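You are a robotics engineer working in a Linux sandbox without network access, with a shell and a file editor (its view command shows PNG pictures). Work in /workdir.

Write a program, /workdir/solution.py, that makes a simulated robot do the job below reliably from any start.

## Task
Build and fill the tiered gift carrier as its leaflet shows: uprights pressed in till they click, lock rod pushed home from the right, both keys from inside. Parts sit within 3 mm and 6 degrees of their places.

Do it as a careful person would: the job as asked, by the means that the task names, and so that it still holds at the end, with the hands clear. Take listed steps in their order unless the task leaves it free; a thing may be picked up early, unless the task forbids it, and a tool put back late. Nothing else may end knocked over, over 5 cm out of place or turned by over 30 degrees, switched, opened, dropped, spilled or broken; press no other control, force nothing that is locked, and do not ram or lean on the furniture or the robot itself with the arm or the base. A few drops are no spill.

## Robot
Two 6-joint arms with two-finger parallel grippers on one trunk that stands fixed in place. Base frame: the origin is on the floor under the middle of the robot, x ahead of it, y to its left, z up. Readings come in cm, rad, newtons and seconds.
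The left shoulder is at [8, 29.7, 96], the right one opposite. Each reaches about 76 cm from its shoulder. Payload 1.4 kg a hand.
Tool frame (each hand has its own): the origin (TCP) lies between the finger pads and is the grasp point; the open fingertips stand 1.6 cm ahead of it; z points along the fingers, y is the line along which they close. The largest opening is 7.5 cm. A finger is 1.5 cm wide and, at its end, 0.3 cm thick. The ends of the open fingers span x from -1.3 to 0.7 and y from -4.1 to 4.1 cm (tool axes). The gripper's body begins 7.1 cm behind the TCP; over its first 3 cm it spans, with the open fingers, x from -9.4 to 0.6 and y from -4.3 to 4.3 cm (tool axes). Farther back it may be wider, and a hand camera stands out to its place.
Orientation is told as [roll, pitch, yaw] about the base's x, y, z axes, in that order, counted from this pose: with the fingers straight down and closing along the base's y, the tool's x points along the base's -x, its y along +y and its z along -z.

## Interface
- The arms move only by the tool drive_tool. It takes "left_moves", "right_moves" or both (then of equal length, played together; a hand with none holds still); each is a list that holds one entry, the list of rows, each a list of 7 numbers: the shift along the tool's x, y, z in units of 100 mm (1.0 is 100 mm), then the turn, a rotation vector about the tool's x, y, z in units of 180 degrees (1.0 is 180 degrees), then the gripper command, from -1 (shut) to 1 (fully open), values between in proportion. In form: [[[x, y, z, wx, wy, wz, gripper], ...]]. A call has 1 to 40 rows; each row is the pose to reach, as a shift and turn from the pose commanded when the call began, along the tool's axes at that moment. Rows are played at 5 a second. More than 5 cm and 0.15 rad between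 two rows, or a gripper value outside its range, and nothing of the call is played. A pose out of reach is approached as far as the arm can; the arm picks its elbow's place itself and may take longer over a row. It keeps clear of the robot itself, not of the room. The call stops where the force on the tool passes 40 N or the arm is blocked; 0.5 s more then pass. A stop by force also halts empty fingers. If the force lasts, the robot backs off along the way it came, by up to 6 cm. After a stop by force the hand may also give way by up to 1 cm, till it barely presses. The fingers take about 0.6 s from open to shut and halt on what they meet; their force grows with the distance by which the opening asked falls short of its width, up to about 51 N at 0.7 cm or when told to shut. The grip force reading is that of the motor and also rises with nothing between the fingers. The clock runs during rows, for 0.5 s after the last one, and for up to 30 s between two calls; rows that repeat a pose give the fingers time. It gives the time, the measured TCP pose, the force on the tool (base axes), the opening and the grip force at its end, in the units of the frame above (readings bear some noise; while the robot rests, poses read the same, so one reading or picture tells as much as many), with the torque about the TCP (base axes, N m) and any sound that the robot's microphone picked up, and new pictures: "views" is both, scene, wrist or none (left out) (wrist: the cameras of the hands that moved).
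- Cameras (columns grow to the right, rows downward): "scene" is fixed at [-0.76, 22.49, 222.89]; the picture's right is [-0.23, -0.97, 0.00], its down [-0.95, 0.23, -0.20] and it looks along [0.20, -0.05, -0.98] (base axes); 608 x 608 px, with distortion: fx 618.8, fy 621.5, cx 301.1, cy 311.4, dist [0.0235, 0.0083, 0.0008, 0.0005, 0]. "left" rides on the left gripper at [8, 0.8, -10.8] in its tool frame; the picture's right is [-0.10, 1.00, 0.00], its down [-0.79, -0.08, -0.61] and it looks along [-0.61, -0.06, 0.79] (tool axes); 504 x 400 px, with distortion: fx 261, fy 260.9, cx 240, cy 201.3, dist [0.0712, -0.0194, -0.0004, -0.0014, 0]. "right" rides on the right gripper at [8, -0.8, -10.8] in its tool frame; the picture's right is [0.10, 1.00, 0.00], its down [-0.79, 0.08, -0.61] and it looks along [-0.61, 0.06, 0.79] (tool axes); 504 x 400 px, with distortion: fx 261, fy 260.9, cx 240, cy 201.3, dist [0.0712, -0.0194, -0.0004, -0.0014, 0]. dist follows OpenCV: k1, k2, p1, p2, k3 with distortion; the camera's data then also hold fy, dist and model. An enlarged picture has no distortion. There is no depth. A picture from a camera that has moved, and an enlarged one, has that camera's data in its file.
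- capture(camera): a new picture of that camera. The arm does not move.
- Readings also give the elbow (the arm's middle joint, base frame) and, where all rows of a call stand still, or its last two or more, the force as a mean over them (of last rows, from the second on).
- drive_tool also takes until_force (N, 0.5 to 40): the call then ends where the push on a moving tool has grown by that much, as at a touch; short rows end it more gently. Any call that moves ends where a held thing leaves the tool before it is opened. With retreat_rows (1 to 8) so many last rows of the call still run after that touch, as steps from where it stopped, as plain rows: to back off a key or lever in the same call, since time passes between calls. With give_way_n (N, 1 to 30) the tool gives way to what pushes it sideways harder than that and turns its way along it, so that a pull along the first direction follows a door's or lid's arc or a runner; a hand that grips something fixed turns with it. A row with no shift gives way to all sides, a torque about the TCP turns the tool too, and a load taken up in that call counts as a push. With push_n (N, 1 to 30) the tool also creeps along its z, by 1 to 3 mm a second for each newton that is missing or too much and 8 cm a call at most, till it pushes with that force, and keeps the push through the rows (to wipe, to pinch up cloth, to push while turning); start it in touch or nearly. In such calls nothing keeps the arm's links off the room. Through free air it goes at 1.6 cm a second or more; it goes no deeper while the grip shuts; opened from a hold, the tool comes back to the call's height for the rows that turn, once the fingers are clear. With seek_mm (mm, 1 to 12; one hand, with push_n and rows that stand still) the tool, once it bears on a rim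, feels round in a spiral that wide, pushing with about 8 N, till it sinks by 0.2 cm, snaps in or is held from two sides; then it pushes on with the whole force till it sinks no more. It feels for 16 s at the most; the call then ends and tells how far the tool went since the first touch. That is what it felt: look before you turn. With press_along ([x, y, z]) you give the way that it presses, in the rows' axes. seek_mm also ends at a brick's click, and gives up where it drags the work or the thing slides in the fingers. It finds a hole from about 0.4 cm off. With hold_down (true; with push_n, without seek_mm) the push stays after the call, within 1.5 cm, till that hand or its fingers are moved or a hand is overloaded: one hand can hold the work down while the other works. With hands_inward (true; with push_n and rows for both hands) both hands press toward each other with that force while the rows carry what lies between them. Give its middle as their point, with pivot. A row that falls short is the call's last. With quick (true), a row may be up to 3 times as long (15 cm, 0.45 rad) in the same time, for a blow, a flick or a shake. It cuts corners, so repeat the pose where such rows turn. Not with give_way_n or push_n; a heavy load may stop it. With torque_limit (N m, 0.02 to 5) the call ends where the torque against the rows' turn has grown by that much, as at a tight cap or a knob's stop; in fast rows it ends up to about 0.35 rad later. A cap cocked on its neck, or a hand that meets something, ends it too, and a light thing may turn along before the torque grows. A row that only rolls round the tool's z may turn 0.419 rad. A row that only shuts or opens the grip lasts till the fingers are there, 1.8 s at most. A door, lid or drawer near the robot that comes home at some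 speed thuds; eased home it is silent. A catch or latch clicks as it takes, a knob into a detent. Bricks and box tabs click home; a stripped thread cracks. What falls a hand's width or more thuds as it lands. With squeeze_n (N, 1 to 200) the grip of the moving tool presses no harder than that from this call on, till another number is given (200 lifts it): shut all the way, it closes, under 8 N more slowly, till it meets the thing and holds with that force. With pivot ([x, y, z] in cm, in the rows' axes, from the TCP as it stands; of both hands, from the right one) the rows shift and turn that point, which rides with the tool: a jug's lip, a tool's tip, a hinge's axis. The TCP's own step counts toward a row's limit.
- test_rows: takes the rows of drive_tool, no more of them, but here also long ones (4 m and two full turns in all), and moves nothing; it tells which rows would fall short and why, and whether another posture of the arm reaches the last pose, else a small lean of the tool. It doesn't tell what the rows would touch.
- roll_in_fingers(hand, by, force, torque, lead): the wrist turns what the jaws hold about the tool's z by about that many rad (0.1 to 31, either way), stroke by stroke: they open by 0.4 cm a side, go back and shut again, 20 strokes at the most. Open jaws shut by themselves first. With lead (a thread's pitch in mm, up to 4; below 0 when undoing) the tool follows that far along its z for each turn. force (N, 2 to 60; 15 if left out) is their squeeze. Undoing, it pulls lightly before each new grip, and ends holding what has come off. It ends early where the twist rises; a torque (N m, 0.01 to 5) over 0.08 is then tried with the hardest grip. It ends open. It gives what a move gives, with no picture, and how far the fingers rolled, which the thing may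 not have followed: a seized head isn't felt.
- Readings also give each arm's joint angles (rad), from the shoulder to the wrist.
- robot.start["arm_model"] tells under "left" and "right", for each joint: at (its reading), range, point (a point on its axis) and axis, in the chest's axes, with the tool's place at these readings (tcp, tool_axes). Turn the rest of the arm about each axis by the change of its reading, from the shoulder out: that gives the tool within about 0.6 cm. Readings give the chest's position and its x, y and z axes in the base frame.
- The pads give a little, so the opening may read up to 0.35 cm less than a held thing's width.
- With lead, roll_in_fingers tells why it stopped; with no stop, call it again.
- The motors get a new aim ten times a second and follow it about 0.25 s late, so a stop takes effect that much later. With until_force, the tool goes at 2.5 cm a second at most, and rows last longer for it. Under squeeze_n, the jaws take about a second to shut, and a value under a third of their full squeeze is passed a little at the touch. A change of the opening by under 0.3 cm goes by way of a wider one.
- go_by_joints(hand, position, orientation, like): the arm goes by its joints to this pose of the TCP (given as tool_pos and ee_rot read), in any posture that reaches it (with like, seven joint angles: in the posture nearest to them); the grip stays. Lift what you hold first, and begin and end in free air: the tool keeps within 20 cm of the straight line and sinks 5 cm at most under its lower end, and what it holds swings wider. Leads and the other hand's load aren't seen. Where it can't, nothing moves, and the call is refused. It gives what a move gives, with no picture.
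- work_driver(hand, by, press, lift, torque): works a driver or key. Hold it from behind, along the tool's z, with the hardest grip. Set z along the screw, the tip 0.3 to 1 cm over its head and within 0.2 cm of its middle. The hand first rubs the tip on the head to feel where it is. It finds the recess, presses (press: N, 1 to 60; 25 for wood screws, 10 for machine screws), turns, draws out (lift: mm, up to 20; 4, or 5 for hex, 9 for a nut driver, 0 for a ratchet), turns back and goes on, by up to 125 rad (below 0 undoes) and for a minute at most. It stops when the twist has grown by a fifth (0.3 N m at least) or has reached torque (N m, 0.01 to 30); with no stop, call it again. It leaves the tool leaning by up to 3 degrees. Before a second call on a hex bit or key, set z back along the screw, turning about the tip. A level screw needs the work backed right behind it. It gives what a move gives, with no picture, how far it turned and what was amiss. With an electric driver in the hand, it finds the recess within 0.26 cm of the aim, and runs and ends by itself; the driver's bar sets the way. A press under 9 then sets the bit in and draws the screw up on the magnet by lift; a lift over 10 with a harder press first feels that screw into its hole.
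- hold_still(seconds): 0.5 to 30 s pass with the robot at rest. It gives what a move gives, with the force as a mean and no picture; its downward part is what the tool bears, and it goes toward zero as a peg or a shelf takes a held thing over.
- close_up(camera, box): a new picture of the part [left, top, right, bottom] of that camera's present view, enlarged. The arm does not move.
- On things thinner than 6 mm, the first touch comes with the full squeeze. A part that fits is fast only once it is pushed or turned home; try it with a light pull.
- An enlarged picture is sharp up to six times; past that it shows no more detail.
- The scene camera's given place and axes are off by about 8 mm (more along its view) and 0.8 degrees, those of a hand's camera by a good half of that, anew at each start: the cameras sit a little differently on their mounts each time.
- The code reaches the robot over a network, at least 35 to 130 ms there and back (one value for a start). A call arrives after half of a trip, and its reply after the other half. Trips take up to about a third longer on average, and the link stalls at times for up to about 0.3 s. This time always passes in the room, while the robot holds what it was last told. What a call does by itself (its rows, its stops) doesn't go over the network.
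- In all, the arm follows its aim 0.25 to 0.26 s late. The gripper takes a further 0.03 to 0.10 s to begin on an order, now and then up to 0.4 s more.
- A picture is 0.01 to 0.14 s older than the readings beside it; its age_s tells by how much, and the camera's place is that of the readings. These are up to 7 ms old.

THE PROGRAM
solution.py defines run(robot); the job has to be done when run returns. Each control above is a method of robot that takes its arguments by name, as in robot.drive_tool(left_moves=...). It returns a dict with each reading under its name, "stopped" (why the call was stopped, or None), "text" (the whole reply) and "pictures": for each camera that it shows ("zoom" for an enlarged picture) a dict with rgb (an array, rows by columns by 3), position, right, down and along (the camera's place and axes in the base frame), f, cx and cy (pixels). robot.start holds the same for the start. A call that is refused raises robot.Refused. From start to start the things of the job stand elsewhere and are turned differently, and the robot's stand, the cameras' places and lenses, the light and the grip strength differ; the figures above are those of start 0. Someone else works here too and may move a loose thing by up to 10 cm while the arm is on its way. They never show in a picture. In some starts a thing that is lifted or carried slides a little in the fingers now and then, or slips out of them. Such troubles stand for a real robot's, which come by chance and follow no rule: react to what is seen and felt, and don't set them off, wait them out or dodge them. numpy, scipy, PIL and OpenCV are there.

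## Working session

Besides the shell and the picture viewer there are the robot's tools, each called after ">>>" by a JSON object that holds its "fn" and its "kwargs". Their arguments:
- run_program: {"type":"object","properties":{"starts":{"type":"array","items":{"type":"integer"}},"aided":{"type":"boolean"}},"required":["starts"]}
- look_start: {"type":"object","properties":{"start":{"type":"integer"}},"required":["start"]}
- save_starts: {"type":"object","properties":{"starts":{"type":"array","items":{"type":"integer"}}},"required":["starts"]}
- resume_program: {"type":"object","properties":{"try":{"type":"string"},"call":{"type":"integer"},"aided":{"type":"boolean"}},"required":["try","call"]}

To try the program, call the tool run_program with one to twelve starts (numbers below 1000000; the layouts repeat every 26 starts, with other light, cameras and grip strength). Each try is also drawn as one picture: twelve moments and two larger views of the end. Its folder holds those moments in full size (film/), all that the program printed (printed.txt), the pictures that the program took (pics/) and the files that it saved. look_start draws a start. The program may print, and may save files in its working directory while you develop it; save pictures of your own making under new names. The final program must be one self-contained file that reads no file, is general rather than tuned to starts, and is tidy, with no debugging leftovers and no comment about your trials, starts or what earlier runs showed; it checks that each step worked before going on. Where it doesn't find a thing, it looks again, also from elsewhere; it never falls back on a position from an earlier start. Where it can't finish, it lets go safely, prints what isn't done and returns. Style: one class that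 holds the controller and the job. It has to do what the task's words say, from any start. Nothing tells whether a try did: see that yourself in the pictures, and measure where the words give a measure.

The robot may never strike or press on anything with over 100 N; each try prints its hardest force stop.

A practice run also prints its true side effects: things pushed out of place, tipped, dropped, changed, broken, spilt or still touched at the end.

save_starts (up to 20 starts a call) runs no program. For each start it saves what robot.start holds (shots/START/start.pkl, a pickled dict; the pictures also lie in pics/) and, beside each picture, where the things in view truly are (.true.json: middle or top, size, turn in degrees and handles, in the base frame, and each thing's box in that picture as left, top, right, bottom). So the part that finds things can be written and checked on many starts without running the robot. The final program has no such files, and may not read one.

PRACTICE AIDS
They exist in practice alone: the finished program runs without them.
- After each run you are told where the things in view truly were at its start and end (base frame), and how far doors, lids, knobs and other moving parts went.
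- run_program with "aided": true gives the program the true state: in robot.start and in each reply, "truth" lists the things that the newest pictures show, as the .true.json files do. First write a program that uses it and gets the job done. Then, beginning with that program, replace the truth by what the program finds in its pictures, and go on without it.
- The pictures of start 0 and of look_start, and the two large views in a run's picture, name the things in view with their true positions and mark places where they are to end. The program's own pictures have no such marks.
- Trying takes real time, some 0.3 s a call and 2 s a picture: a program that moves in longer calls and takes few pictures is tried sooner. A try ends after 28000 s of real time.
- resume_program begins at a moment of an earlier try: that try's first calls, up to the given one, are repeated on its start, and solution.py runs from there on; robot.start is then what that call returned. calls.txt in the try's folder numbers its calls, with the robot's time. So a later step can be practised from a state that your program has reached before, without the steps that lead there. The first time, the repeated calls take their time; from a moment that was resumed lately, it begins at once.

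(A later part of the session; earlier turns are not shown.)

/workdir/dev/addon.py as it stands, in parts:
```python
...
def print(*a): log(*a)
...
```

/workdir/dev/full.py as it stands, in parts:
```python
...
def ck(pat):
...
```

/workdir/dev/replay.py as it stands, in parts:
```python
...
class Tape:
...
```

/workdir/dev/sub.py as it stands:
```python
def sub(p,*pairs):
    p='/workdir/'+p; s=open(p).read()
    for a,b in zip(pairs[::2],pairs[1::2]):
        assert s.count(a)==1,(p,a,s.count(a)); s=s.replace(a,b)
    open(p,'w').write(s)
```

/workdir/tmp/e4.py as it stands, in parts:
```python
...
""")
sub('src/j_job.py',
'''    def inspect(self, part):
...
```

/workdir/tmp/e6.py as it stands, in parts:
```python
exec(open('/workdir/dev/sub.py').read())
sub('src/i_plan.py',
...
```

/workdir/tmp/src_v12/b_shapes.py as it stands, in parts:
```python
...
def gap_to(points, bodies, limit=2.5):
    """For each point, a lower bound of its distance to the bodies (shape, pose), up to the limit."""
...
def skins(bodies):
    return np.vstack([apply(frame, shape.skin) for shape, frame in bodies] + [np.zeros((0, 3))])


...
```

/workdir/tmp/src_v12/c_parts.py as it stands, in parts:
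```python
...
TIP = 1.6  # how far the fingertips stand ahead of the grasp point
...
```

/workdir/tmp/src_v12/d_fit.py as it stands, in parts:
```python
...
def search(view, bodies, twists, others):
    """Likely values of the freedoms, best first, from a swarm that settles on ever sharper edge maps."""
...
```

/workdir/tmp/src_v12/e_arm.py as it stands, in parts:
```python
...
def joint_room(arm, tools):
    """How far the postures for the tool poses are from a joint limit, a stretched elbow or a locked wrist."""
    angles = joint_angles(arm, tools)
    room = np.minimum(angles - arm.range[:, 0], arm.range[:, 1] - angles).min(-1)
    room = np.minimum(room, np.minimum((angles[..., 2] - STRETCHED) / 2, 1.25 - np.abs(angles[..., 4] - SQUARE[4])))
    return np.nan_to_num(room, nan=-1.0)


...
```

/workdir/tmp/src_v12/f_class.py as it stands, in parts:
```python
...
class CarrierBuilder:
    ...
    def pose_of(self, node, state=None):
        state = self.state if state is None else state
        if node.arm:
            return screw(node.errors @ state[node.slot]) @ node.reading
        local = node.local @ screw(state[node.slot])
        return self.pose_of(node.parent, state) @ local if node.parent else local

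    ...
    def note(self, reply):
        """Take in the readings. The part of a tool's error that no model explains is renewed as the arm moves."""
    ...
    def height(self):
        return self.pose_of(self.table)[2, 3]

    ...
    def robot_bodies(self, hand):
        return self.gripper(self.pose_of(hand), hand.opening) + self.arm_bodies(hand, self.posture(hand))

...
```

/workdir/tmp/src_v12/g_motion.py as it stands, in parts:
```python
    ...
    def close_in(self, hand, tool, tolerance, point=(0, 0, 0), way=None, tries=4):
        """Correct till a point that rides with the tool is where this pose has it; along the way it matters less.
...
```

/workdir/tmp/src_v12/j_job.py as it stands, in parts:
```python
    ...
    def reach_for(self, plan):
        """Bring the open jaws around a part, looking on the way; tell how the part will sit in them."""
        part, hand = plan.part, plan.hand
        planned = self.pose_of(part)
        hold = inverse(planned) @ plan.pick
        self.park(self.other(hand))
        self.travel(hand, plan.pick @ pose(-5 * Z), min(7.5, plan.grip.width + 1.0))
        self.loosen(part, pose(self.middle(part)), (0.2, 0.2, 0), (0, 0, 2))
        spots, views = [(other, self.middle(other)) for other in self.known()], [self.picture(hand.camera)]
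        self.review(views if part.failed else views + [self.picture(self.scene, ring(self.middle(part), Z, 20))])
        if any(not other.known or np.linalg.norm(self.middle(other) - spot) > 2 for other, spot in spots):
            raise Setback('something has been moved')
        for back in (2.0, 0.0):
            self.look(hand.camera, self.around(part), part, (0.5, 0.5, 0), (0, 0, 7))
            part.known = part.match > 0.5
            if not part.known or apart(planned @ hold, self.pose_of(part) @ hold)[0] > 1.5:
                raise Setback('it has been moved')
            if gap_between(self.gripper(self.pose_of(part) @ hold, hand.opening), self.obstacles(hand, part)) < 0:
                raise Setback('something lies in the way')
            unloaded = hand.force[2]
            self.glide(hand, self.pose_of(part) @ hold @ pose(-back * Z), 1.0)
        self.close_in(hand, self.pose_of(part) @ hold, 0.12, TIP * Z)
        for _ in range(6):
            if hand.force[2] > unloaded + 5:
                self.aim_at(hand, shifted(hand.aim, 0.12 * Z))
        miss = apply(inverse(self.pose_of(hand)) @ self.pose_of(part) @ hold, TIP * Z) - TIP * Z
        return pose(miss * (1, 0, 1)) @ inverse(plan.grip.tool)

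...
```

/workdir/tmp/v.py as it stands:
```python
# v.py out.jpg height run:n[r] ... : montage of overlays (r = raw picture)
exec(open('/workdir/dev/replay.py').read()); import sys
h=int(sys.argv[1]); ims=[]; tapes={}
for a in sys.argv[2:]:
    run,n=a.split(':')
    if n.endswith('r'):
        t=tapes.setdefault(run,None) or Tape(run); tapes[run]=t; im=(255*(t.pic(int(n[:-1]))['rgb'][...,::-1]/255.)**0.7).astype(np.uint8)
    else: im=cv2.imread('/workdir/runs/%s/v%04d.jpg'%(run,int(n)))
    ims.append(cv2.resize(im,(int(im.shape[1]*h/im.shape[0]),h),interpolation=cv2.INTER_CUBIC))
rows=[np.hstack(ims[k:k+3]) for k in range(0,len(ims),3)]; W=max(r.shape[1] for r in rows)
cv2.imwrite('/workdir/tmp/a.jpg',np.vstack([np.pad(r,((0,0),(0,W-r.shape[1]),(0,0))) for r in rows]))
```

```bash
cd /workdir && for r in 212 219; do echo == $r; grep -m1 -B16 "SETBACK stopped in row 3" runs/040_start$r/log.txt | sed -E 's/ +/ /g' | cut -c1-260; done
```

```text
== 212
 45 167.1 327 >do left upright
 45 167.1 327 >attempt left upright
 45 167.1 327 >choose left upright 
 45 167.1 328 plan ('right', 'cost 1.07', '', 'w', 3.6, 'z', '[-0.01 0.50 -0.87]')
 45 167.1 328 >take upright
 45 167.1 328 >reach_for upright
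 45 167.1 328 >park left
 45 167.1 328 >travel right [24.34 -14.64 79.96] 
 46 170.1 330 mv r 1 cmd [0.00 0.00 0.00] got [0.02 0.01 0.03] lead [-0.07 -0.02 -0.25] F [ 0.4 0.2 -0.6] op 4.60/4.60 
 48 179.8 337 mv r 38 cmd [-24.70 39.45 -1.62] got [-24.76 39.29 -1.93] lead [-0.00 0.13 0.06] F [-0.3 -0.7 -0.6] op 4.60/4.60 
 50 179.8 341 see right f266 1.4s base:0.86/227(2.9) upright:0.96/154(2.1) slotted:0.97/133(2.3) key:0.95/36(2.2)
 50 179.8 342 see scene f2083 1.0s base:0.95/665(0.2) upright:0.98/138(0.3) upright:0.95/206(0.1) slotted:0.97/297(0.1) bar:0.99/53(0.2) key:0.65/3(0.1)
 51 179.8 354 see right f304 0.5s base:0.76/204(0.3) upright:0.92/160(0.2) slotted:0.89/69(0.3) key:0.96/43(0.3)
 52 183.9 355 mv r 4 cmd [-0.06 1.80 -2.47] got [0.01 1.95 -2.29] lead [-0.08 -0.01 -0.12] F [-0.5 -0.8 1.6] op 4.60/4.60 
 53 183.9 357 see right f266 1.8s base:0.94/219(0.3) upright:0.93/165(0.4) slotted:0.95/67(0.6)
 54 185.7 359 mv r 3 cmd [-0.13 0.85 -1.90] got [-0.31 0.78 -1.81] lead [0.00 0.00 0.00] F [ 0.6 -0.2 0.1] op 4.60/4.60 stops so far: 1, the hardest at 40 N | stopped in row 3 (right hand): the force on the tool passed its limit at 40 N (the readings are from 
 54 185.7 359 SETBACK stopped in row 3 (right hand): the force on the tool passed its limit at 40 N (the readings are from after the stop); the commanded pose is now the measured one
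== 219
 41 155.3 276 >choose left upright 
 41 155.3 276 plan ('right', 'cost 0.73', '', 'w', 3.6, 'z', '[0.00 0.41 -0.91]')
 41 155.3 276 >take upright
 41 155.3 276 >reach_for upright
 41 155.3 276 >park left
 41 155.3 276 >travel left [6.00 54.99 100.00]
 44 170.6 285 mv l 51 cmd [-24.27 50.58 4.13] got [-24.02 50.48 3.84] lead [-0.19 -0.15 0.04] F [ 0.4 -0.9 -0.1] op 7.50/7.50 
 44 170.6 285 >travel right [23.93 -18.96 80.21] 
 45 171.6 285 mv r 1 cmd [0.00 0.00 0.00] got [0.00 0.01 0.00] lead [0.03 0.10 0.12] F [-0.3 0.6 -0.8] op 4.60/4.60 
 48 182.2 291 mv r 42 cmd [19.00 37.19 -20.20] got [18.85 37.23 -20.09] lead [0.18 0.06 0.01] F [ 0.7 0.4 -1.2] op 4.60/4.60 
 50 182.2 294 see right f266 0.7s base:0.94/176(4.0) upright:0.95/162(3.6) slotted:0.97/167(4.1) key:0.95/46(3.9)
 50 182.2 294 see scene f1564 0.7s base:0.97/522(0.1) upright:0.88/109(0.1) upright:0.83/131(0.4) slotted:0.97/298(0.1) finger:0.90/52(0.1) rod:0.67/23(0.1) key:0.97/46(0.1)
 51 182.2 319 see right f292 0.5s base:0.94/169(0.2) upright:0.97/171(0.1) slotted:0.96/124(0.0) key:0.97/51(0.0)
 52 188.2 319 mv r 3 cmd [0.02 1.60 -2.45] got [0.31 1.61 -2.28] lead [-0.10 0.05 -0.16] F [ 0.5 -1.8 1.1] op 4.60/4.60 
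 53 188.2 322 see right f266 1.6s base:0.94/167(0.9) upright:0.98/148(0.7) slotted:0.97/87(1.0) key:0.90/28(0.8)
 54 190.1 323 mv r 3 cmd [-0.29 0.88 -1.99] got [-0.21 0.93 -1.95] lead [0.00 0.00 0.00] F [0.8 1.7 0.6] op 4.60/4.60 stops so far: 1, the hardest at 40 N | stopped in row 3 (right hand): the force on the tool passed its limit at 40 N (the readings are from af
 54 190.1 323 SETBACK stopped in row 3 (right hand): the force on the tool passed its limit at 40 N (the readings are from after the stop); the commanded pose is now the measured one
```

```bash
cd /workdir && python3 - <<'E'
exec(open('/workdir/dev/replay.py').read())
for run in ('040_start212','040_start219'):
    t=Tape(run); e=t.by[54]; print(e['r']['text'][:900]); print(np.round(e['kw']['right_moves'],3))
    c=ck(t.d+'/ck_*survey*'); c.note(e['r']); h=c.hands[1]; B=c.robot_bodies(h)
    print('gaps to plinth',[round(gap_to(skins([b]),[c.plinth],9).min(),1) for b in B],'low',[round(skins([b])[:,2].min()-c.height(),2) for b in B],'table',c.height())
    print('room',joint_room(h.arm,h.reading), h.angles, h.arm.range.T)
E
python3 tmp/v.py 500 040_start212:53 040_start219:53; grep -l "passed its limit" runs/0[23]*/log.txt | tr '\n' ' '
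```

```text
time: 185.7
left_tool_pos: [5.98, 55.14, 100.0]
left_ee_rot: [0.012, -0.002, 1.62]
left_contact_force: [0.6, 0.1, 0.2]
left_ft_torque: [0.01, -0.02, 0.01]
left_opening: 7.5
left_grasp_force: 0.1
left_joint angles: [-1.573, 0.089, 0.0, 1.653, 1.398, 1.583, 0.049]
left_elbow: [6.0, 34.41, 122.3]
right_tool_pos: [24.14, -11.82, 76.07]
right_ee_rot: [0.005, 0.552, -1.533]
right_contact_force: [0.6, -0.2, 0.1]
right_ft_torque: [0.03, -0.01, 0.0]
right_opening: 4.6
right_grasp_force: 0.0
right_joint angles: [0.298, 0.435, 0.0, 2.744, -0.199, 1.042, 1.876]
right_elbow: [18.5, -26.09, 119.9]
right joints allow a turn about the tool's z of: [0.175, -1.047]
chest position: [-0.02, -0.0, 96.0]
chest axes: [[1.0, 0.0, 0.0], [0.0, 1.0, 0.0], [0.0, 0.0, 1.0]]
stops so far: 1, the hardest at 40 N
stopped in row 3 (right hand): the force on the tool passed its limit at 40 N (the readings are from after 
[[[-0.009 -0.004  0.069  0.001 -0.     0.     0.227]
  [-0.017 -0.009  0.137  0.002 -0.001  0.001  0.227]
  [-0.026 -0.013  0.206  0.003 -0.001  0.001  0.227]]]
gaps to plinth [np.int64(2), np.int64(9), np.int64(3), np.int64(2), np.int64(3), np.int64(3)] low [np.float64(0.47), np.float64(0.42), np.float64(2.51), np.float64(16.9), np.float64(17.08), np.float64(10.09)] table 73.80153835785818
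room 0.1814202408681027 [ 0.298  0.435  2.744 -0.199  1.042  1.876] [[-2.583 -1.536  0.035 -1.536  0.035 -2.059]
 [ 1.22   2.059  3.054  1.536  3.107  2.059]]
time: 190.1
left_tool_pos: [6.38, 56.11, 99.95]
left_ee_rot: [-0.031, -0.04, 1.526]
left_contact_force: [1.4, 0.4, 0.8]
left_ft_torque: [-0.01, -0.02, 0.01]
left_opening: 7.5
left_grasp_force: 0.1
left_joint angles: [-1.571, 0.091, 0.0, 1.648, 1.363, 1.538, -0.045]
left_elbow: [5.99, 34.41, 122.29]
right_tool_pos: [24.96, -16.53, 75.64]
right_ee_rot: [0.049, 0.398, -1.572]
right_contact_force: [0.8, 1.7, 0.6]
right_ft_torque: [0.01, -0.02, 0.01]
right_opening: 4.6
right_grasp_force: 0.1
right_joint angles: [0.162, 0.339, 0.0, 2.773, -0.089, 1.189, 1.768]
right_elbow: [16.61, -28.3, 120.89]
right joints allow a turn about the tool's z of: [0.175, -1.047]
chest position: [-0.0, -0.01, 96.0]
chest axes: [[1.0, 0.0, 0.0], [0.0, 1.0, 0.0], [0.0, 0.0, 1.0]]
stops so far: 1, the hardest at 40 N
stopped in row 3 (right hand): the force on the tool passed its limit at 40 N (the readings are from 
[[[ 0.002 -0.013  0.072  0.    -0.     0.001  0.227]
  [ 0.003 -0.026  0.144  0.    -0.     0.002  0.227]
  [ 0.005 -0.039  0.216  0.    -0.     0.003  0.227]]]
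gaps to plinth [np.int64(2), np.int64(9), np.int64(2), np.int64(2), np.int64(4), np.int64(3)] low [np.float64(0.5), np.float64(0.53), np.float64(3.76), np.float64(17.12), np.float64(18.26), np.float64(11.61)] table 73.7946260895705
room 0.2808332453617899 [ 0.162  0.339  2.773 -0.089  1.189  1.768] [[-2.583 -1.536  0.035 -1.536  0.035 -2.059]
 [ 1.22   2.059  3.054  1.536  3.107  2.059]]
runs/027_start2/log.txt 
```

View /workdir/tmp/a.jpg

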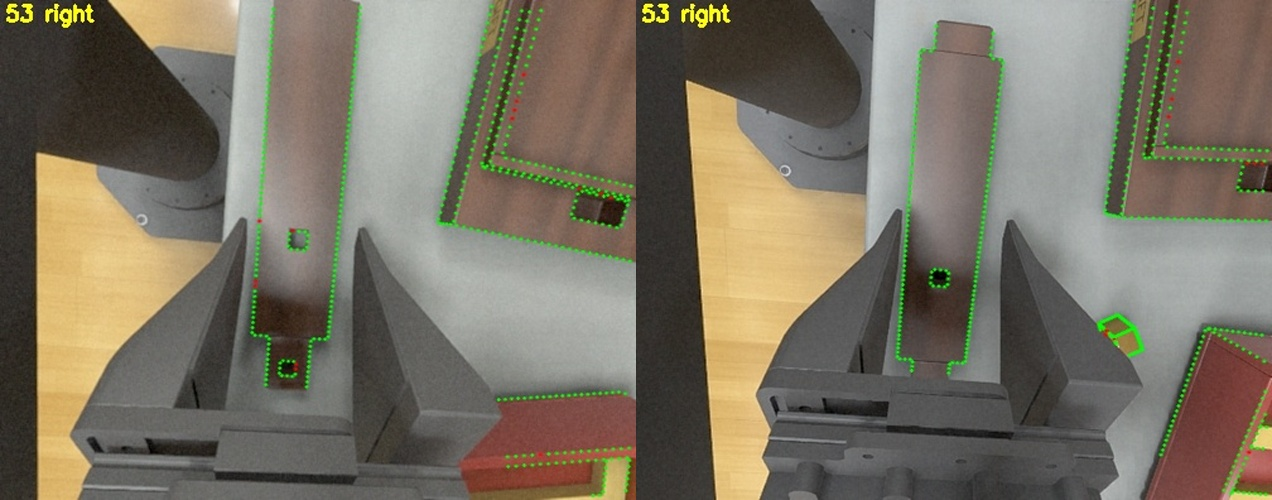

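```bash
cd /workdir && for r in 212 219; do echo == $r; awk '$1>=54 && $1<=85' runs/040_start$r/log.txt | grep -E "plan |mv r [0-9] |SETB|see right" | sed -E 's/ +/ /g; s/ (slotted|key|bar|finger|rod|tin|round|lid):[^ ]+//g' | cut -c1-150 | head -24; done; grep -B8 "passed its limit" runs/027_start2/log.txt | grep -E "mv|>" | sed -E 's/ +/ /g' | cut -c1-150 | head
```

```text
== 212
 54 185.7 359 mv r 3 cmd [-0.13 0.85 -1.90] got [-0.31 0.78 -1.81] lead [0.00 0.00 0.00] F [ 0.6 -0.2 0.1] op 4.60/4.60 stops so far: 1, the hardest a
 54 185.7 359 SETBACK stopped in row 3 (right hand): the force on the tool passed its limit at 40 N (the readings are from after the stop); the comman
 54 185.7 359 SETBACK stopped in row 3 (right hand): the force on the tool passed its limit at 40 N (the readings are from after the stop); the comman
 54 185.7 359 SETBACK stopped in row 3 (right hand): the force on the tool passed its limit at 40 N (the readings are from after the stop); the comman
 55 187.3 360 mv r 5 cmd [0.06 -1.05 3.87] got [-0.16 -1.03 3.72] lead [0.22 -0.02 0.15] F [ 0.7 0.5 -0.2] op 4.60/4.60 stops so far: 1, the hardest a
 63 200.8 410 plan ('left', 'cost 1.22', '', 'w', 3.6, 'z', '[0.09 0.49 -0.87]')
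== 219
 54 190.1 323 mv r 3 cmd [-0.29 0.88 -1.99] got [-0.21 0.93 -1.95] lead [0.00 0.00 0.00] F [0.8 1.7 0.6] op 4.60/4.60 stops so far: 1, the hardest at 
 54 190.1 323 SETBACK stopped in row 3 (right hand): the force on the tool passed its limit at 40 N (the readings are from after the stop); the comman
 54 190.1 323 SETBACK stopped in row 3 (right hand): the force on the tool passed its limit at 40 N (the readings are from after the stop); the comman
 54 190.1 323 SETBACK stopped in row 3 (right hand): the force on the tool passed its limit at 40 N (the readings are from after the stop); the comman
 55 191.7 325 mv r 5 cmd [0.05 0.00 4.00] got [-0.08 -0.05 3.85] lead [0.13 0.05 0.15] F [-0.1 -0.6 -0.8] op 4.60/4.60 stops so far: 1, the hardest at
 63 202.9 368 plan ('left', 'cost 1.18', '', 'w', 3.6, 'z', '[0.03 0.36 -0.93]')
 69 226.9 392 SETBACK something has been moved
 69 226.9 392 SETBACK something has been moved
 69 226.9 392 SETBACK something has been moved
 77 244.4 423 plan ('right', 'cost 2.83', '', 'w', 3.6, 'z', '[0.00 0.50 -0.87]')
 80 258.7 432 see right f266 0.9s base:0.95/211(0.8) upright:0.98/166(0.6)
 81 258.7 433 see right f283 0.1s base:0.94/208(0.2) upright:0.98/173(0.1)
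 82 260.5 434 mv r 3 cmd [0.18 1.70 -2.37] got [0.28 1.67 -2.28] lead [0.06 0.09 0.01] F [ 0.5 -0.5 0.3] op 4.60/4.60 stops so far: 1, the hardest at 
 83 260.5 435 see right f266 0.9s base:0.95/181(0.6) upright:0.98/148(0.7)
 84 262.1 436 mv r 3 cmd [-0.11 1.12 -1.79] got [-0.09 1.21 -1.78] lead [0.03 0.01 -0.00] F [0.4 0.3 0.3] op 4.60/4.60 stops so far: 1, the hardest at
 85 263.1 437 mv r 1 cmd [0.00 0.00 0.00] got [0.00 0.07 -0.01] lead [0.03 -0.06 0.01] F [-0.3 -0.4 2. ] op 3.52/0.00 squeeze_n stops so far: 1, the h
 909 1470.4 1606 >park left
 909 1470.4 1606 >travel right [30.26 -14.93 78.65] 
 910 1474.7 1606 mv r 1 cmd [0.00 0.00 0.00] got [0.02 0.00 0.08] lead [-0.06 -0.12 0.01] F [ 0.2 -0.2 -0.5] op 2.47/2.45 
 914 1489.5 1612 mv r 61 cmd [26.09 38.20 -22.08] got [26.97 37.06 -21.66] lead [-0.94 1.02 -0.40] F [0.5 0. 0. ] op 2.47/2.45 
 917 1491.3 1614 mv r 3 cmd [1.31 0.26 -2.20] got [1.15 0.21 -2.23] lead [-0.78 1.07 -0.37] F [-0.2 0.7 1.5] op 2.47/2.45 
 919 1493.0 1615 mv r 3 cmd [1.82 -0.63 -1.20] got [1.53 -0.67 -1.29] lead [0.00 0.00 0.00] F [ 0.4 0.4 -0.2] op 2.47/2.45 stops so far: 1, the hardes
```

```bash
cd /workdir && python3 - <<'E'
exec(open('dev/sub.py').read())
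sub('src/j_job.py','for back in (2.0, 0.0):','for back in (2.0, 0.5):',
'self.close_in(hand, self.pose_of(part) @ hold, 0.12, TIP * Z)','self.close_in(hand, self.pose_of(part) @ hold, 0.12, TIP * Z, tries=5)')
E
cat > tmp/fi.py <<'E'
import re,glob,sys
for r in sorted(glob.glob('runs/039_*')+glob.glob('runs/04*_*')):
    L=open(r+'/log.txt').read().split('\n'); cur=None
    for l in L:
        if '>do ' in l or '>attempt' in l: name=l.split('>')[1].split(' ',1)[1].strip(); cur=dict(name=name,adv=[]) if 'finger' in name else None
        if not cur: continue
        if ' plan (' in l: cur['plan']=re.sub(r"[',()]",'',l.split('plan ')[1])
        if ' off [' in l: cur['held']=l.split('held ')[1]
        if 'nose[' in l: cur['nose']=l.split('nose')[1]; cur['lead']=re.search(r'lead (\[.*?\])',l).group(1)
        if '<advance' in l: cur['adv'].append(l.split()[-1][0])
        if 'misfit' in l:
            m=l.split('misfit ')[1]
            if float(re.search(r'rise (\S+)',m).group(1))>0.3 or len(sys.argv)>1: print(r[-8:],l.split()[0],cur['name'][:5],cur.get('plan'),''.join(cur['adv']),'nose',cur.get('nose'),'|',m)
E
python3 tmp/fi.py
```

```text
_start23 407 left  right cost 1.92  w 2.97 z [0.47 -0.16 -0.87] T nose [-0.22 0.15 0.40][0.21 0.60 -0.32] | [0.14 -0.02 0.40]rise 0.92 yaw 0.9
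_start31 471 left  right cost 2.48  w 2.97 z [0.30 0.08 -0.95] T nose [-0.05 0.03 0.13][-0.08 -0.05 -0.03] | [0.20 -0.10 0.20]rise 0.35 yaw 1.5
start208 521 right right cost 3.07  w 2.97 z [0.03 0.21 -0.98] T nose [-0.06 0.01 0.06][0.32 0.09 0.02] | [-0.09 -0.08 0.30]rise 0.51 yaw 0.1
start208 573 right right cost 5.84  w 2.97 z [0.17 -0.01 -0.99] T nose [-0.02 -0.03 0.16][0.12 0.17 0.08] | [-0.10 -0.11 0.28]rise 0.52 yaw -0.6
start210 592 right right cost 4.54  w 2.97 z [0.56 0.17 -0.81] FFFT nose [0.01 0.00 0.43][-0.44 0.05 -0.01] | [-0.10 0.30 0.52]rise 0.96 yaw -0.1
start213 448 right right cost 2.45  w 2.97 z [0.17 0.47 -0.87] TT nose [-0.00 0.09 0.22][0.38 0.05 -0.05] | [-0.10 0.12 0.45]rise 0.95 yaw 0.2
start218 433 right right cost 2.69  w 2.97 z [0.08 -0.30 -0.95] T nose [0.07 0.19 0.38][0.44 -0.09 0.12] | [-0.00 0.47 0.39]rise 0.85 yaw 0.2
```

```bash
cd /workdir && python3 tmp/v.py 400 040_start208:520 040_start208:521 040_start208:572 040_start210:591 040_start213:447 040_start218:432; sed -n '/^def slotted_tray_shape/,/^def lid/p;/^def finger_shape/,/^def /p;/^def tray/,/^def /p' src/c_parts.py;  sed -n '/^def grips_of/,/^def all_kinds/p;/^def make_kind/,/^def all_kinds/p' src/c_parts.py | head -70
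```

```text
def tray_shape(hollows):
    edges = box_edges((-8, -6, 0.62), (8, 6, 4.48)) + hollows
    for level in (1.79, 4.48):
        edges += rectangle((0, 0, level), X * 7.55, Y * 5.55, Z)
    return make_shape([corners((-7.5, -5.5, 0), (7.5, 5.5, 1.79))] + frame_solids(0.62, 4.48), edges)


def round_tray_shape():
def slotted_tray_shape():
    return tray_shape([edge for x in (-4.6, 0, 4.6) for edge in rectangle((x, 0, 1.79), X * 1.575, Y * 4.285, Z)])


def lid_shape():
def finger_shape():
    brick = (-1.47, -4.17, 0.03), (1.47, 4.17, 2.16)
    return make_shape([corners(*brick)], box_edges(*brick), 0.2, label=(0.85, 3.2, 2.2))


def jaw_shape(side):
def grips_of(rest, holds, tilts=TILTS, steep=0.0):
    """Tool poses in the part's frame, for holds (x, y, lowest height, heading of the jaws, width, cost) as it rests.

    `steep` is the cost of tilts at which the hand's camera sees the part only from its end.
    """
    grips = []
    for (x, y, floor, heading, width, cost), side, tilt in product(holds, (0, math.pi), tilts):
        axes = turn(Z * (heading + side - math.pi / 2)) @ turn(-Y * tilt) @ DOWN
        tip = np.r_[(x, y) + 0.4 * axes[:2, 2], floor + 0.65 * abs(math.sin(tilt))]
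        cost += 0.5 * (tilt - 15 * DEG) ** 2 + steep * np.clip(tilt / (18 * DEG) - 1.4, 0, 1.2) ** 2
        grips.append(Record(tool=inverse(rest) @ pose(tip - TIP * axes[:, 2], axes), width=width, cost=cost))
    return grips


def flips_of(shape, holds):
    """Tool poses from all around the jaws' axis, for holds (point, axis, width); the tips stay within the part's bounds."""
    grips, faces = [], np.vstack([np.eye(3), -np.eye(3)])
    for (point, axis, width), side, quarter, angle in product(holds, (1, -1), range(4), (0, 15, 30, 39, 45, 51, 60, 75)):
        ahead = turn(axis * (90 * quarter + angle) * DEG) @ np.roll(axis, 1)
        axes = np.array([np.cross(side * axis, ahead), side * axis, ahead]).T
        room = ((shape.hull - point) @ faces.T).max(0) - 0.15 - 0.65 * np.abs(faces @ axes[:, 0])
        depth = (room / np.maximum(faces @ ahead, 1e-3))[faces @ ahead > 0.3].min(initial=0.5)
        grips.append(Record(tool=pose(point + (depth - TIP) * ahead, axes), width=width, cost=0.0))
    return grips


def leaned(tools, widths, lean):
    """Tool poses (..., 4, 4) tipped so that one jaw is lower, and raised so that it comes no lower than before."""
    axes = np.cross(Z, tools[..., :3, 1])
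    swing = Rotation.from_rotvec(lean * axes.reshape(-1, 3)).as_matrix().reshape(*axes.shape, 3)
    pivots = tools[..., :3, 3] + (TIP - 0.5) * tools[..., :3, 2]
    result = tools.copy()
    result[..., :3, :3] = swing @ tools[..., :3, :3]
    result[..., :3, 3] = pivots - (TIP - 0.5) * result[..., :3, 2]
    result[..., 2, 3] += (widths / 2 + 0.3) * abs(math.sin(lean)) - 0.5 * (1 - math.cos(lean))
    return result


def make_kind(shape, colours, holds, turns=2, axis=Z, rotation=np.eye(3), squeeze=200, tilts=TILTS, steep=0.0, leans=(),
def make_kind(shape, colours, holds, turns=2, axis=Z, rotation=np.eye(3), squeeze=200, tilts=TILTS, steep=0.0, leans=(),
              pushes=(), play=(0.06, 0.5), engaged=0.3, haze=0.0, upsets=(), flips=()):
              pushes=(), play=(0.06, 0.5), engaged=0.3, haze=0.0, upsets=(), flips=()):
    """A kind of part. It looks the same in so many `turns` about its `axis`, and rests on the table in this `rotation`.
    """A kind of part. It looks the same in so many `turns` about its `axis`, and rests on the table in this `rotation`.


    `play` is how far (cm, degrees) it can move in its place, and `engaged` how near to there it may be let go.
    `play` is how far (cm, degrees) it can move in its place, and `engaged` how near to there it may be let go.
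    `haze` is the doubt (cm) about its distance from a hand's camera that comes from judging that by its size.
    `haze` is the doubt (cm) about its distance from a hand's camera that comes from judging that by its size.
    After a fall it may rest in one of the `upsets` (quarter turns); the `flips` are the holds that turn it back.
    After a fall it may rest in one of the `upsets` (quarter turns); the `flips` are the holds that turn it back.
    """
    """
    rest = resting(shape.hull, rotation)
    rest = resting(shape.hull, rotation)
    rests = [rest] + [resting(shape.points, turn(quarters * math.pi / 2)) for quarters in upsets]
    rests = [rest] + [resting(shape.points, turn(quarters * math.pi / 2)) for quarters in upsets]
    twins = [pose(rotation=turn(axis * 2 * math.pi * k / turns)) for k in range(turns)]
    twins = [pose(rotation=turn(axis * 2 * math.pi * k / turns)) for k in range(turns)]
    grips = [grip for grip in grips_of(rest, holds, tilts, steep)
    grips = [grip for grip in grips_of(rest, holds, tilts, steep)
             if gap_to(apply(grip.tool, [EYE]), [(shape, np.eye(4))], 9)[0] > 3.5]
             if gap_to(apply(grip.tool, [EYE]), [(shape, np.eye(4))], 9)[0] > 3.5]
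    return Record(shape=shape, colours=colours, rest=rest, grips=grips, twins=twins, squeeze=squeeze, play=play,
    return Record(shape=shape, colours=colours, rest=rest, grips=grips, twins=twins, squeeze=squeeze, play=play,
                  even=turns > 1 and abs((rotation @ axis)[2]) > 0.9, pushes=grips_of(rest, pushes), haze=haze,
                  even=turns > 1 and abs((rotation @ axis)[2]) > 0.9, pushes=grips_of(rest, pushes), haze=haze,
                  leans=np.r_[0, leans, np.negative(leans)] * DEG, engaged=engaged, rests=rests, flips=flips_of(shape, flips))
                  leans=np.r_[0, leans, np.negative(leans)] * DEG, engaged=engaged, rests=rests, flips=flips_of(shape, flips))
```

View /workdir/tmp/a.jpg

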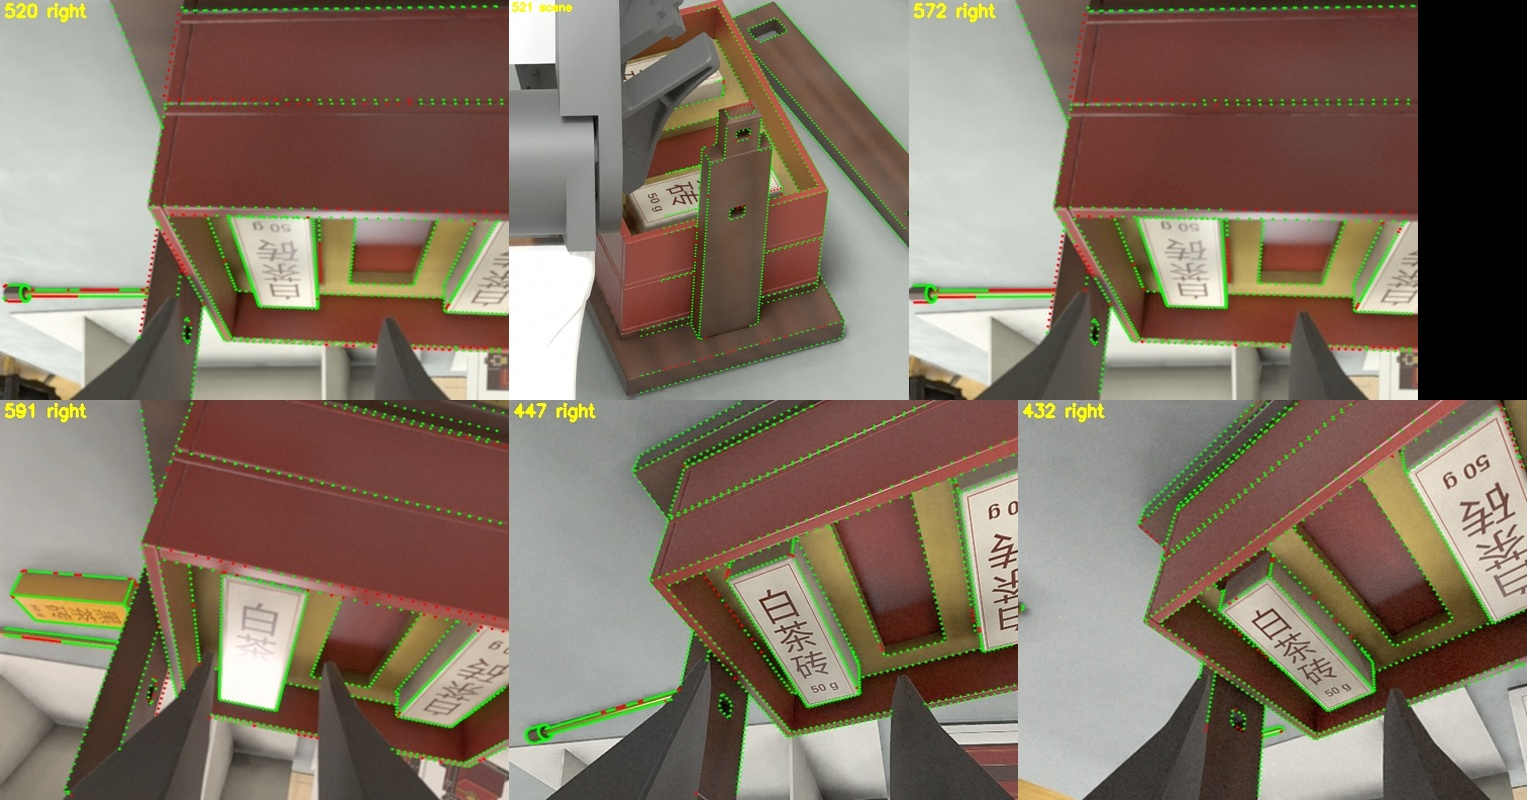

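```bash
cd /workdir && python3 tmp/fi.py all | sed -E 's/.* ([TF]+) nose \[[^ ]+ [^ ]+ ([^]]+)\].*rise ([^ ]+).*/\2\/\3/' | sort -n | tr '\n' ' '; awk '$1>=425 && $1<=447' runs/040_start213/log.txt | grep -E "mv|off|adv|see right" | sed -E 's/ +/ /g; s/op [0-9.]+\/[0-9.]+//; s/ (base|round|upright|tin|rod|key|lid|bar):[^ ]+//g' | cut -c1-170
```

```text
-0.12/0.07 -0.10/0.05 -0.10/0.09 -0.08/0.11 -0.04/0.14 -0.02/0.03 -0.02/0.11 -0.01/-0.09 -0.01/0.11 -0.00/0.04 -0.00/0.08 0.04/0.03 0.05/-0.01 0.06/-0.14 0.06/0.05 0.06/0.15 0.06/0.16 0.06/0.51 0.07/-0.02 0.07/0.16 0.07/0.19 0.08/-0.09 0.08/-0.24 0.08/0.25 0.08/0.29 0.09/0.01 0.09/0.02 0.09/0.07 0.09/0.09 0.09/0.11 0.09/0.14 0.10/0.05 0.10/0.24 0.11/-0.03 0.11/0.05 0.11/0.07 0.12/0.07 0.12/0.08 0.13/0.02 0.13/0.05 0.13/0.10 0.13/0.21 0.13/0.35 0.14/-0.04 0.14/-0.06 0.14/0.04 0.14/0.10 0.14/0.14 0.14/0.26 0.15/0.10 0.15/0.11 0.15/0.13 0.16/0.52 0.17/0.01 0.18/-0.02 0.19/0.12 0.22/0.95 0.23/0.12 0.25/0.04 0.26/0.02 0.35/0.22 0.38/0.85 0.40/0.17 0.40/0.92 0.43/0.96 0.49/0.17  426 744.8 1212 mv r 35 cmd [4.93 26.89 9.26] got [5.08 26.70 9.78] lead [0.18 0.14 -0.26] F [ 0.2 -0.3 -0.2]  
 427 744.8 1217 see right f396 4.0s slotted:0.88/372(2.1) finger:0.98/73(2.6) finger:0.87/101(0.2)
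 429 744.8 1224 see right f266 0.5s slotted:0.93/418(0.1) finger:0.99/74(0.1) finger:0.88/84(0.1)
 429 744.8 1224 off [0.06 0.25 0.26][0.22 0.80 0.91] held [-0.40 -0.07 3.75][-105.72 -106.47 34.02]
 430 748.3 1225 mv r 2 cmd [0.24 -0.00 -3.97] got [0.27 0.06 -4.06] lead [0.15 0.08 -0.16] F [-0.5 0.7 -0.4]  
 432 748.3 1229 see right f266 2.1s slotted:0.88/323(0.6) finger:0.98/51(0.6) finger:0.87/57(0.0)
 432 748.3 1229 off [0.07 -0.07 -0.07][0.13 -0.19 -0.19] held [-0.40 -0.07 3.74][-105.71 -106.49 33.97]
 432 748.3 1229 >advance right [38.85 -2.11 83.48] 
 433 750.3 1230 mv r 1 cmd [-0.07 -0.07 -0.36] got [-0.12 -0.05 -0.40] lead [0.20 0.06 -0.12] F [0. 0.2 0.6]  nose[-0.03 -0.03 0.84][-0.01 0.04 0.03]
 434 751.1 1231 mv r 1 cmd [0.04 -0.01 -0.73] got [0.03 -0.04 -0.62] lead [0.21 0.09 -0.23] F [ 0.3 -0.3 1.4]  nose[0.02 -0.02 0.22][-0.02 0.06 -0.08]
 435 751.9 1232 mv r 1 cmd [0.01 0.04 -0.22] got [-0.02 0.03 -0.01] lead [0.24 0.09 -0.45] F [-1.3 -0.8 2.2]  nose[0.00 -0.03 0.21][-0.02 0.05 -0.09]
 436 752.7 1232 mv r 1 cmd [0.03 0.01 -0.21] got [0.01 0.01 -0.03] lead [0.26 0.09 -0.63] F [-0.7 -0.3 3.4]  nose[-0.01 -0.03 0.18][-0.03 0.05 -0.09]
 437 753.6 1233 mv r 1 cmd [0.02 -0.00 -0.18] got [0.11 -0.04 -0.03] lead [0.17 0.13 -0.78] F [-1.7 -1.4 4.3]  nose[0.06 0.08 0.16][0.05 0.03 -0.21]
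 438 754.4 1234 mv r 1 cmd [-0.09 0.04 -0.15] got [-0.02 0.03 0.00] lead [0.10 0.13 -0.93] F [-1.1 -0.5 4.4]  nose[0.01 0.07 0.16][0.14 0.04 0.03]
 439 755.2 1235 mv r 1 cmd [-0.07 0.01 -0.15] got [-0.01 0.03 -0.02] lead [0.03 0.11 -1.06] F [-0.9 -1.4 4.2]  nose[-0.00 0.07 0.14][0.26 0.05 -0.06]
 440 756.0 1236 mv r 1 cmd [0.00 0.00 0.61] got [0.01 0.00 0.08] lead [0.03 0.11 -0.53] F [1.3 1.5 1.9]  nose[-0.00 0.09 0.22][0.38 0.05 -0.05]
 440 756.0 1236 <advance True
 442 756.0 1244 see right f266 3.0s slotted:0.94/287(0.9) finger:0.99/45(0.9) finger:0.81/28(0.2)
 443 758.5 1245 mv r 1 cmd [0.00 0.00 0.00] got [0.08 0.09 -0.01] lead [-0.05 0.02 -0.52] F [0. 0.1 1.3]  
 444 760.2 1246 mv r 5 cmd [-1.27 -0.12 3.81] got [-1.39 -0.16 2.90] lead [0.06 0.06 0.39] F [ 0.5 -0.4 -1. ]  
 445 761.5 1248 mv r 1 cmd [0.00 0.00 0.00] got [0.00 -0.04 0.00] lead [0.06 0.10 0.39] F [ 0.7 -0.1 -0.3]  
 446 765.7 1252 mv r 15 cmd [0.31 1.19 2.69] got [0.23 1.40 3.28] lead [0.14 -0.10 -0.20] F [-1.1 -1.1 -0.1]  
 447 765.7 1253 see right f439 0.9s slotted:0.94/389(2.0) finger:0.95/57(2.2) finger:0.73/111(1.9)
 447 765.7 1253 see right f439 0.2s finger:0.94/121(4.2)
```

```bash
cd /workdir && grep -m1 -B12 "SETBACK the carrier has moved" runs/040_start215/log.txt | sed -E 's/ +/ /g' | cut -c1-230; echo; grep -m1 -B10 -A14 "SETBACK the arm does not reach" runs/040_start216/log.txt | sed -E 's/ +/ /g' | cut -c1-170
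```

```text
 609 1080.7 1684 mv r 3 cmd [-0.02 -0.01 3.00] got [-0.42 0.07 1.70] lead [0.31 0.13 0.82] F [-0.1 0.2 -0.7] op 1.36/0.00 
 610 1080.7 1685 see right f266 0.1s rod:1.00/93(2.0)
 610 1080.7 1685 >insert rod lock rod
 610 1080.7 1685 >travel right [43.51 -33.45 86.36]
 613 1093.1 1701 mv r 42 cmd [-13.68 -0.74 8.94] got [-13.56 -0.76 9.46] lead [0.20 0.15 0.31] F [ 0.3 0.1 -2.1] op 1.36/0.00 
 614 1093.1 1703 see right f266 0.2s rod:1.00/87(3.5)
 614 1093.1 1703 >line_up right lock rod [30.38 0.00 11.90] 
 615 1094.1 1704 mv r 1 cmd [0.15 0.16 0.34] got [0.04 0.37 0.23] lead [0.30 -0.05 0.42] F [ 0. 0.2 -0.9] op 1.36/0.00 
 615 1094.1 1704 >watch right 
 616 1094.1 1707 see scene f4709 2.7s base:0.98/25(0.4) upright:0.08/94(0.4) round:0.84/14(0.5) slotted:0.46/24(0.4) lid:0.15/64(0.4) rod:1.00/113(2.8) bar:0.77/193(0.0)
 616 1094.1 1709 see scene f4709 1.6s base:0.98/25(1.2) upright:0.09/94(0.9) round:0.85/15(1.3) slotted:0.60/24(1.1) lid:0.16/62(1.2) rod:1.00/113(2.8) bar:0.77/193(0.0)
 617 1094.1 1712 see right f266 0.1s rod:1.00/87(0.6)
 617 1094.1 1712 SETBACK the carrier has moved

 958 1505.7 2263 mv r 1 cmd [0.00 0.00 0.00] got [0.14 0.05 0.07] lead [0.13 -0.15 -0.07] F [-0.6 -0.1 0.1] op 1.33/0.00 squeeze_n 
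 959 1507.0 2263 mv r 4 cmd [0.01 0.01 3.02] got [-0.35 -0.04 2.73] lead [0.49 -0.10 0.22] F [ 0.5 -0.6 -0.9] op 1.32/0.00 
 960 1507.0 2264 see right f415 0.1s key:0.88/90(6.1)
 960 1507.0 2264 >insert key right key
 960 1507.0 2264 >travel right [44.38 -1.01 95.90]
 963 1520.6 2276 mv r 42 cmd [11.47 33.99 16.97] got [11.66 33.91 17.02] lead [0.31 -0.02 0.17] F [-2.3 -2.3 -1. ] op 1.30/0.00 
 964 1520.6 2277 see right f415 0.4s upright:0.59/49(0.6) upright:0.84/20(1.0) slotted:0.98/18(1.2) lid:0.97/345(0.6) bar:0.93/144(0.6) key:0.85/32(1.2) key:0.79/87(0.7)
 964 1520.6 2278 see right f415 0.5s upright:0.59/49(0.6) upright:0.84/20(1.0) slotted:0.98/18(1.2) lid:0.97/345(0.6) bar:0.93/144(0.6) key:0.85/32(1.2) key:0.89/81(6.2)
 964 1520.6 2278 RETHOUGHT key
 964 1520.6 2278 >line_up right right key [5.50 0.00 19.38] 
 964 1520.6 2278 SETBACK the arm does not reach
 964 1520.6 2278 SETBACK the arm does not reach
 964 1520.6 2278 SETBACK the arm does not reach
right key: the arm does not reach
 964 1520.6 2278 >recover
 964 1520.6 2278 >withdraw right
 965 1522.9 2279 mv r 4 cmd [-0.08 -1.33 3.76] got [0.70 -0.41 4.00] lead [-0.47 -0.95 -0.06] F [-1.2 -1.8 -2.4] op 1.30/0.00 
 965 1522.9 2279 >overview
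 965 1522.9 2279 >park left
 966 1522.9 2281 see scene f1372 0.8s base:0.94/225(0.6) upright:0.66/30(0.5) upright:0.82/39(0.7) round:0.80/74(0.8) slotted:0.76/46(0.7) lid:0.98/307(0.6) bar:0.86/167(
 967 1522.9 2283 see scene f1372 0.2s base:0.94/229(0.0) upright:0.65/31(0.0) upright:0.83/39(0.0) round:0.80/76(0.0) slotted:0.76/46(0.0) lid:0.98/307(0.0) bar:0.86/167(
 970 1522.9 2287 see scene f1471 0.1s base:0.94/58(0.0) upright:0.62/33(0.1) round:0.93/9(0.1) slotted:0.82/10(0.0) lid:0.99/60(0.0) bar:0.86/37(0.0)
 970 1522.9 2287 see scene f1429 0.2s base:0.94/243(0.0) upright:0.69/32(0.0) upright:0.82/40(0.0) round:0.81/83(0.1) slotted:0.74/48(0.0) lid:0.98/320(0.0) bar:0.88/174(
 970 1522.9 2287 see scene f1390 0.1s base:0.96/108(0.0) upright:0.79/39(0.0) round:0.72/38(0.0) slotted:0.85/18(0.0) lid:0.98/164(0.0) bar:0.86/97(0.0) key:0.97/26(0.0)
 970 1522.9 2287 >put_away right
```

```bash
cd /workdir && python3 tmp/v.py 450 040_start215:616 040_start216:960 040_start216:964
```

```text
(no output)
```

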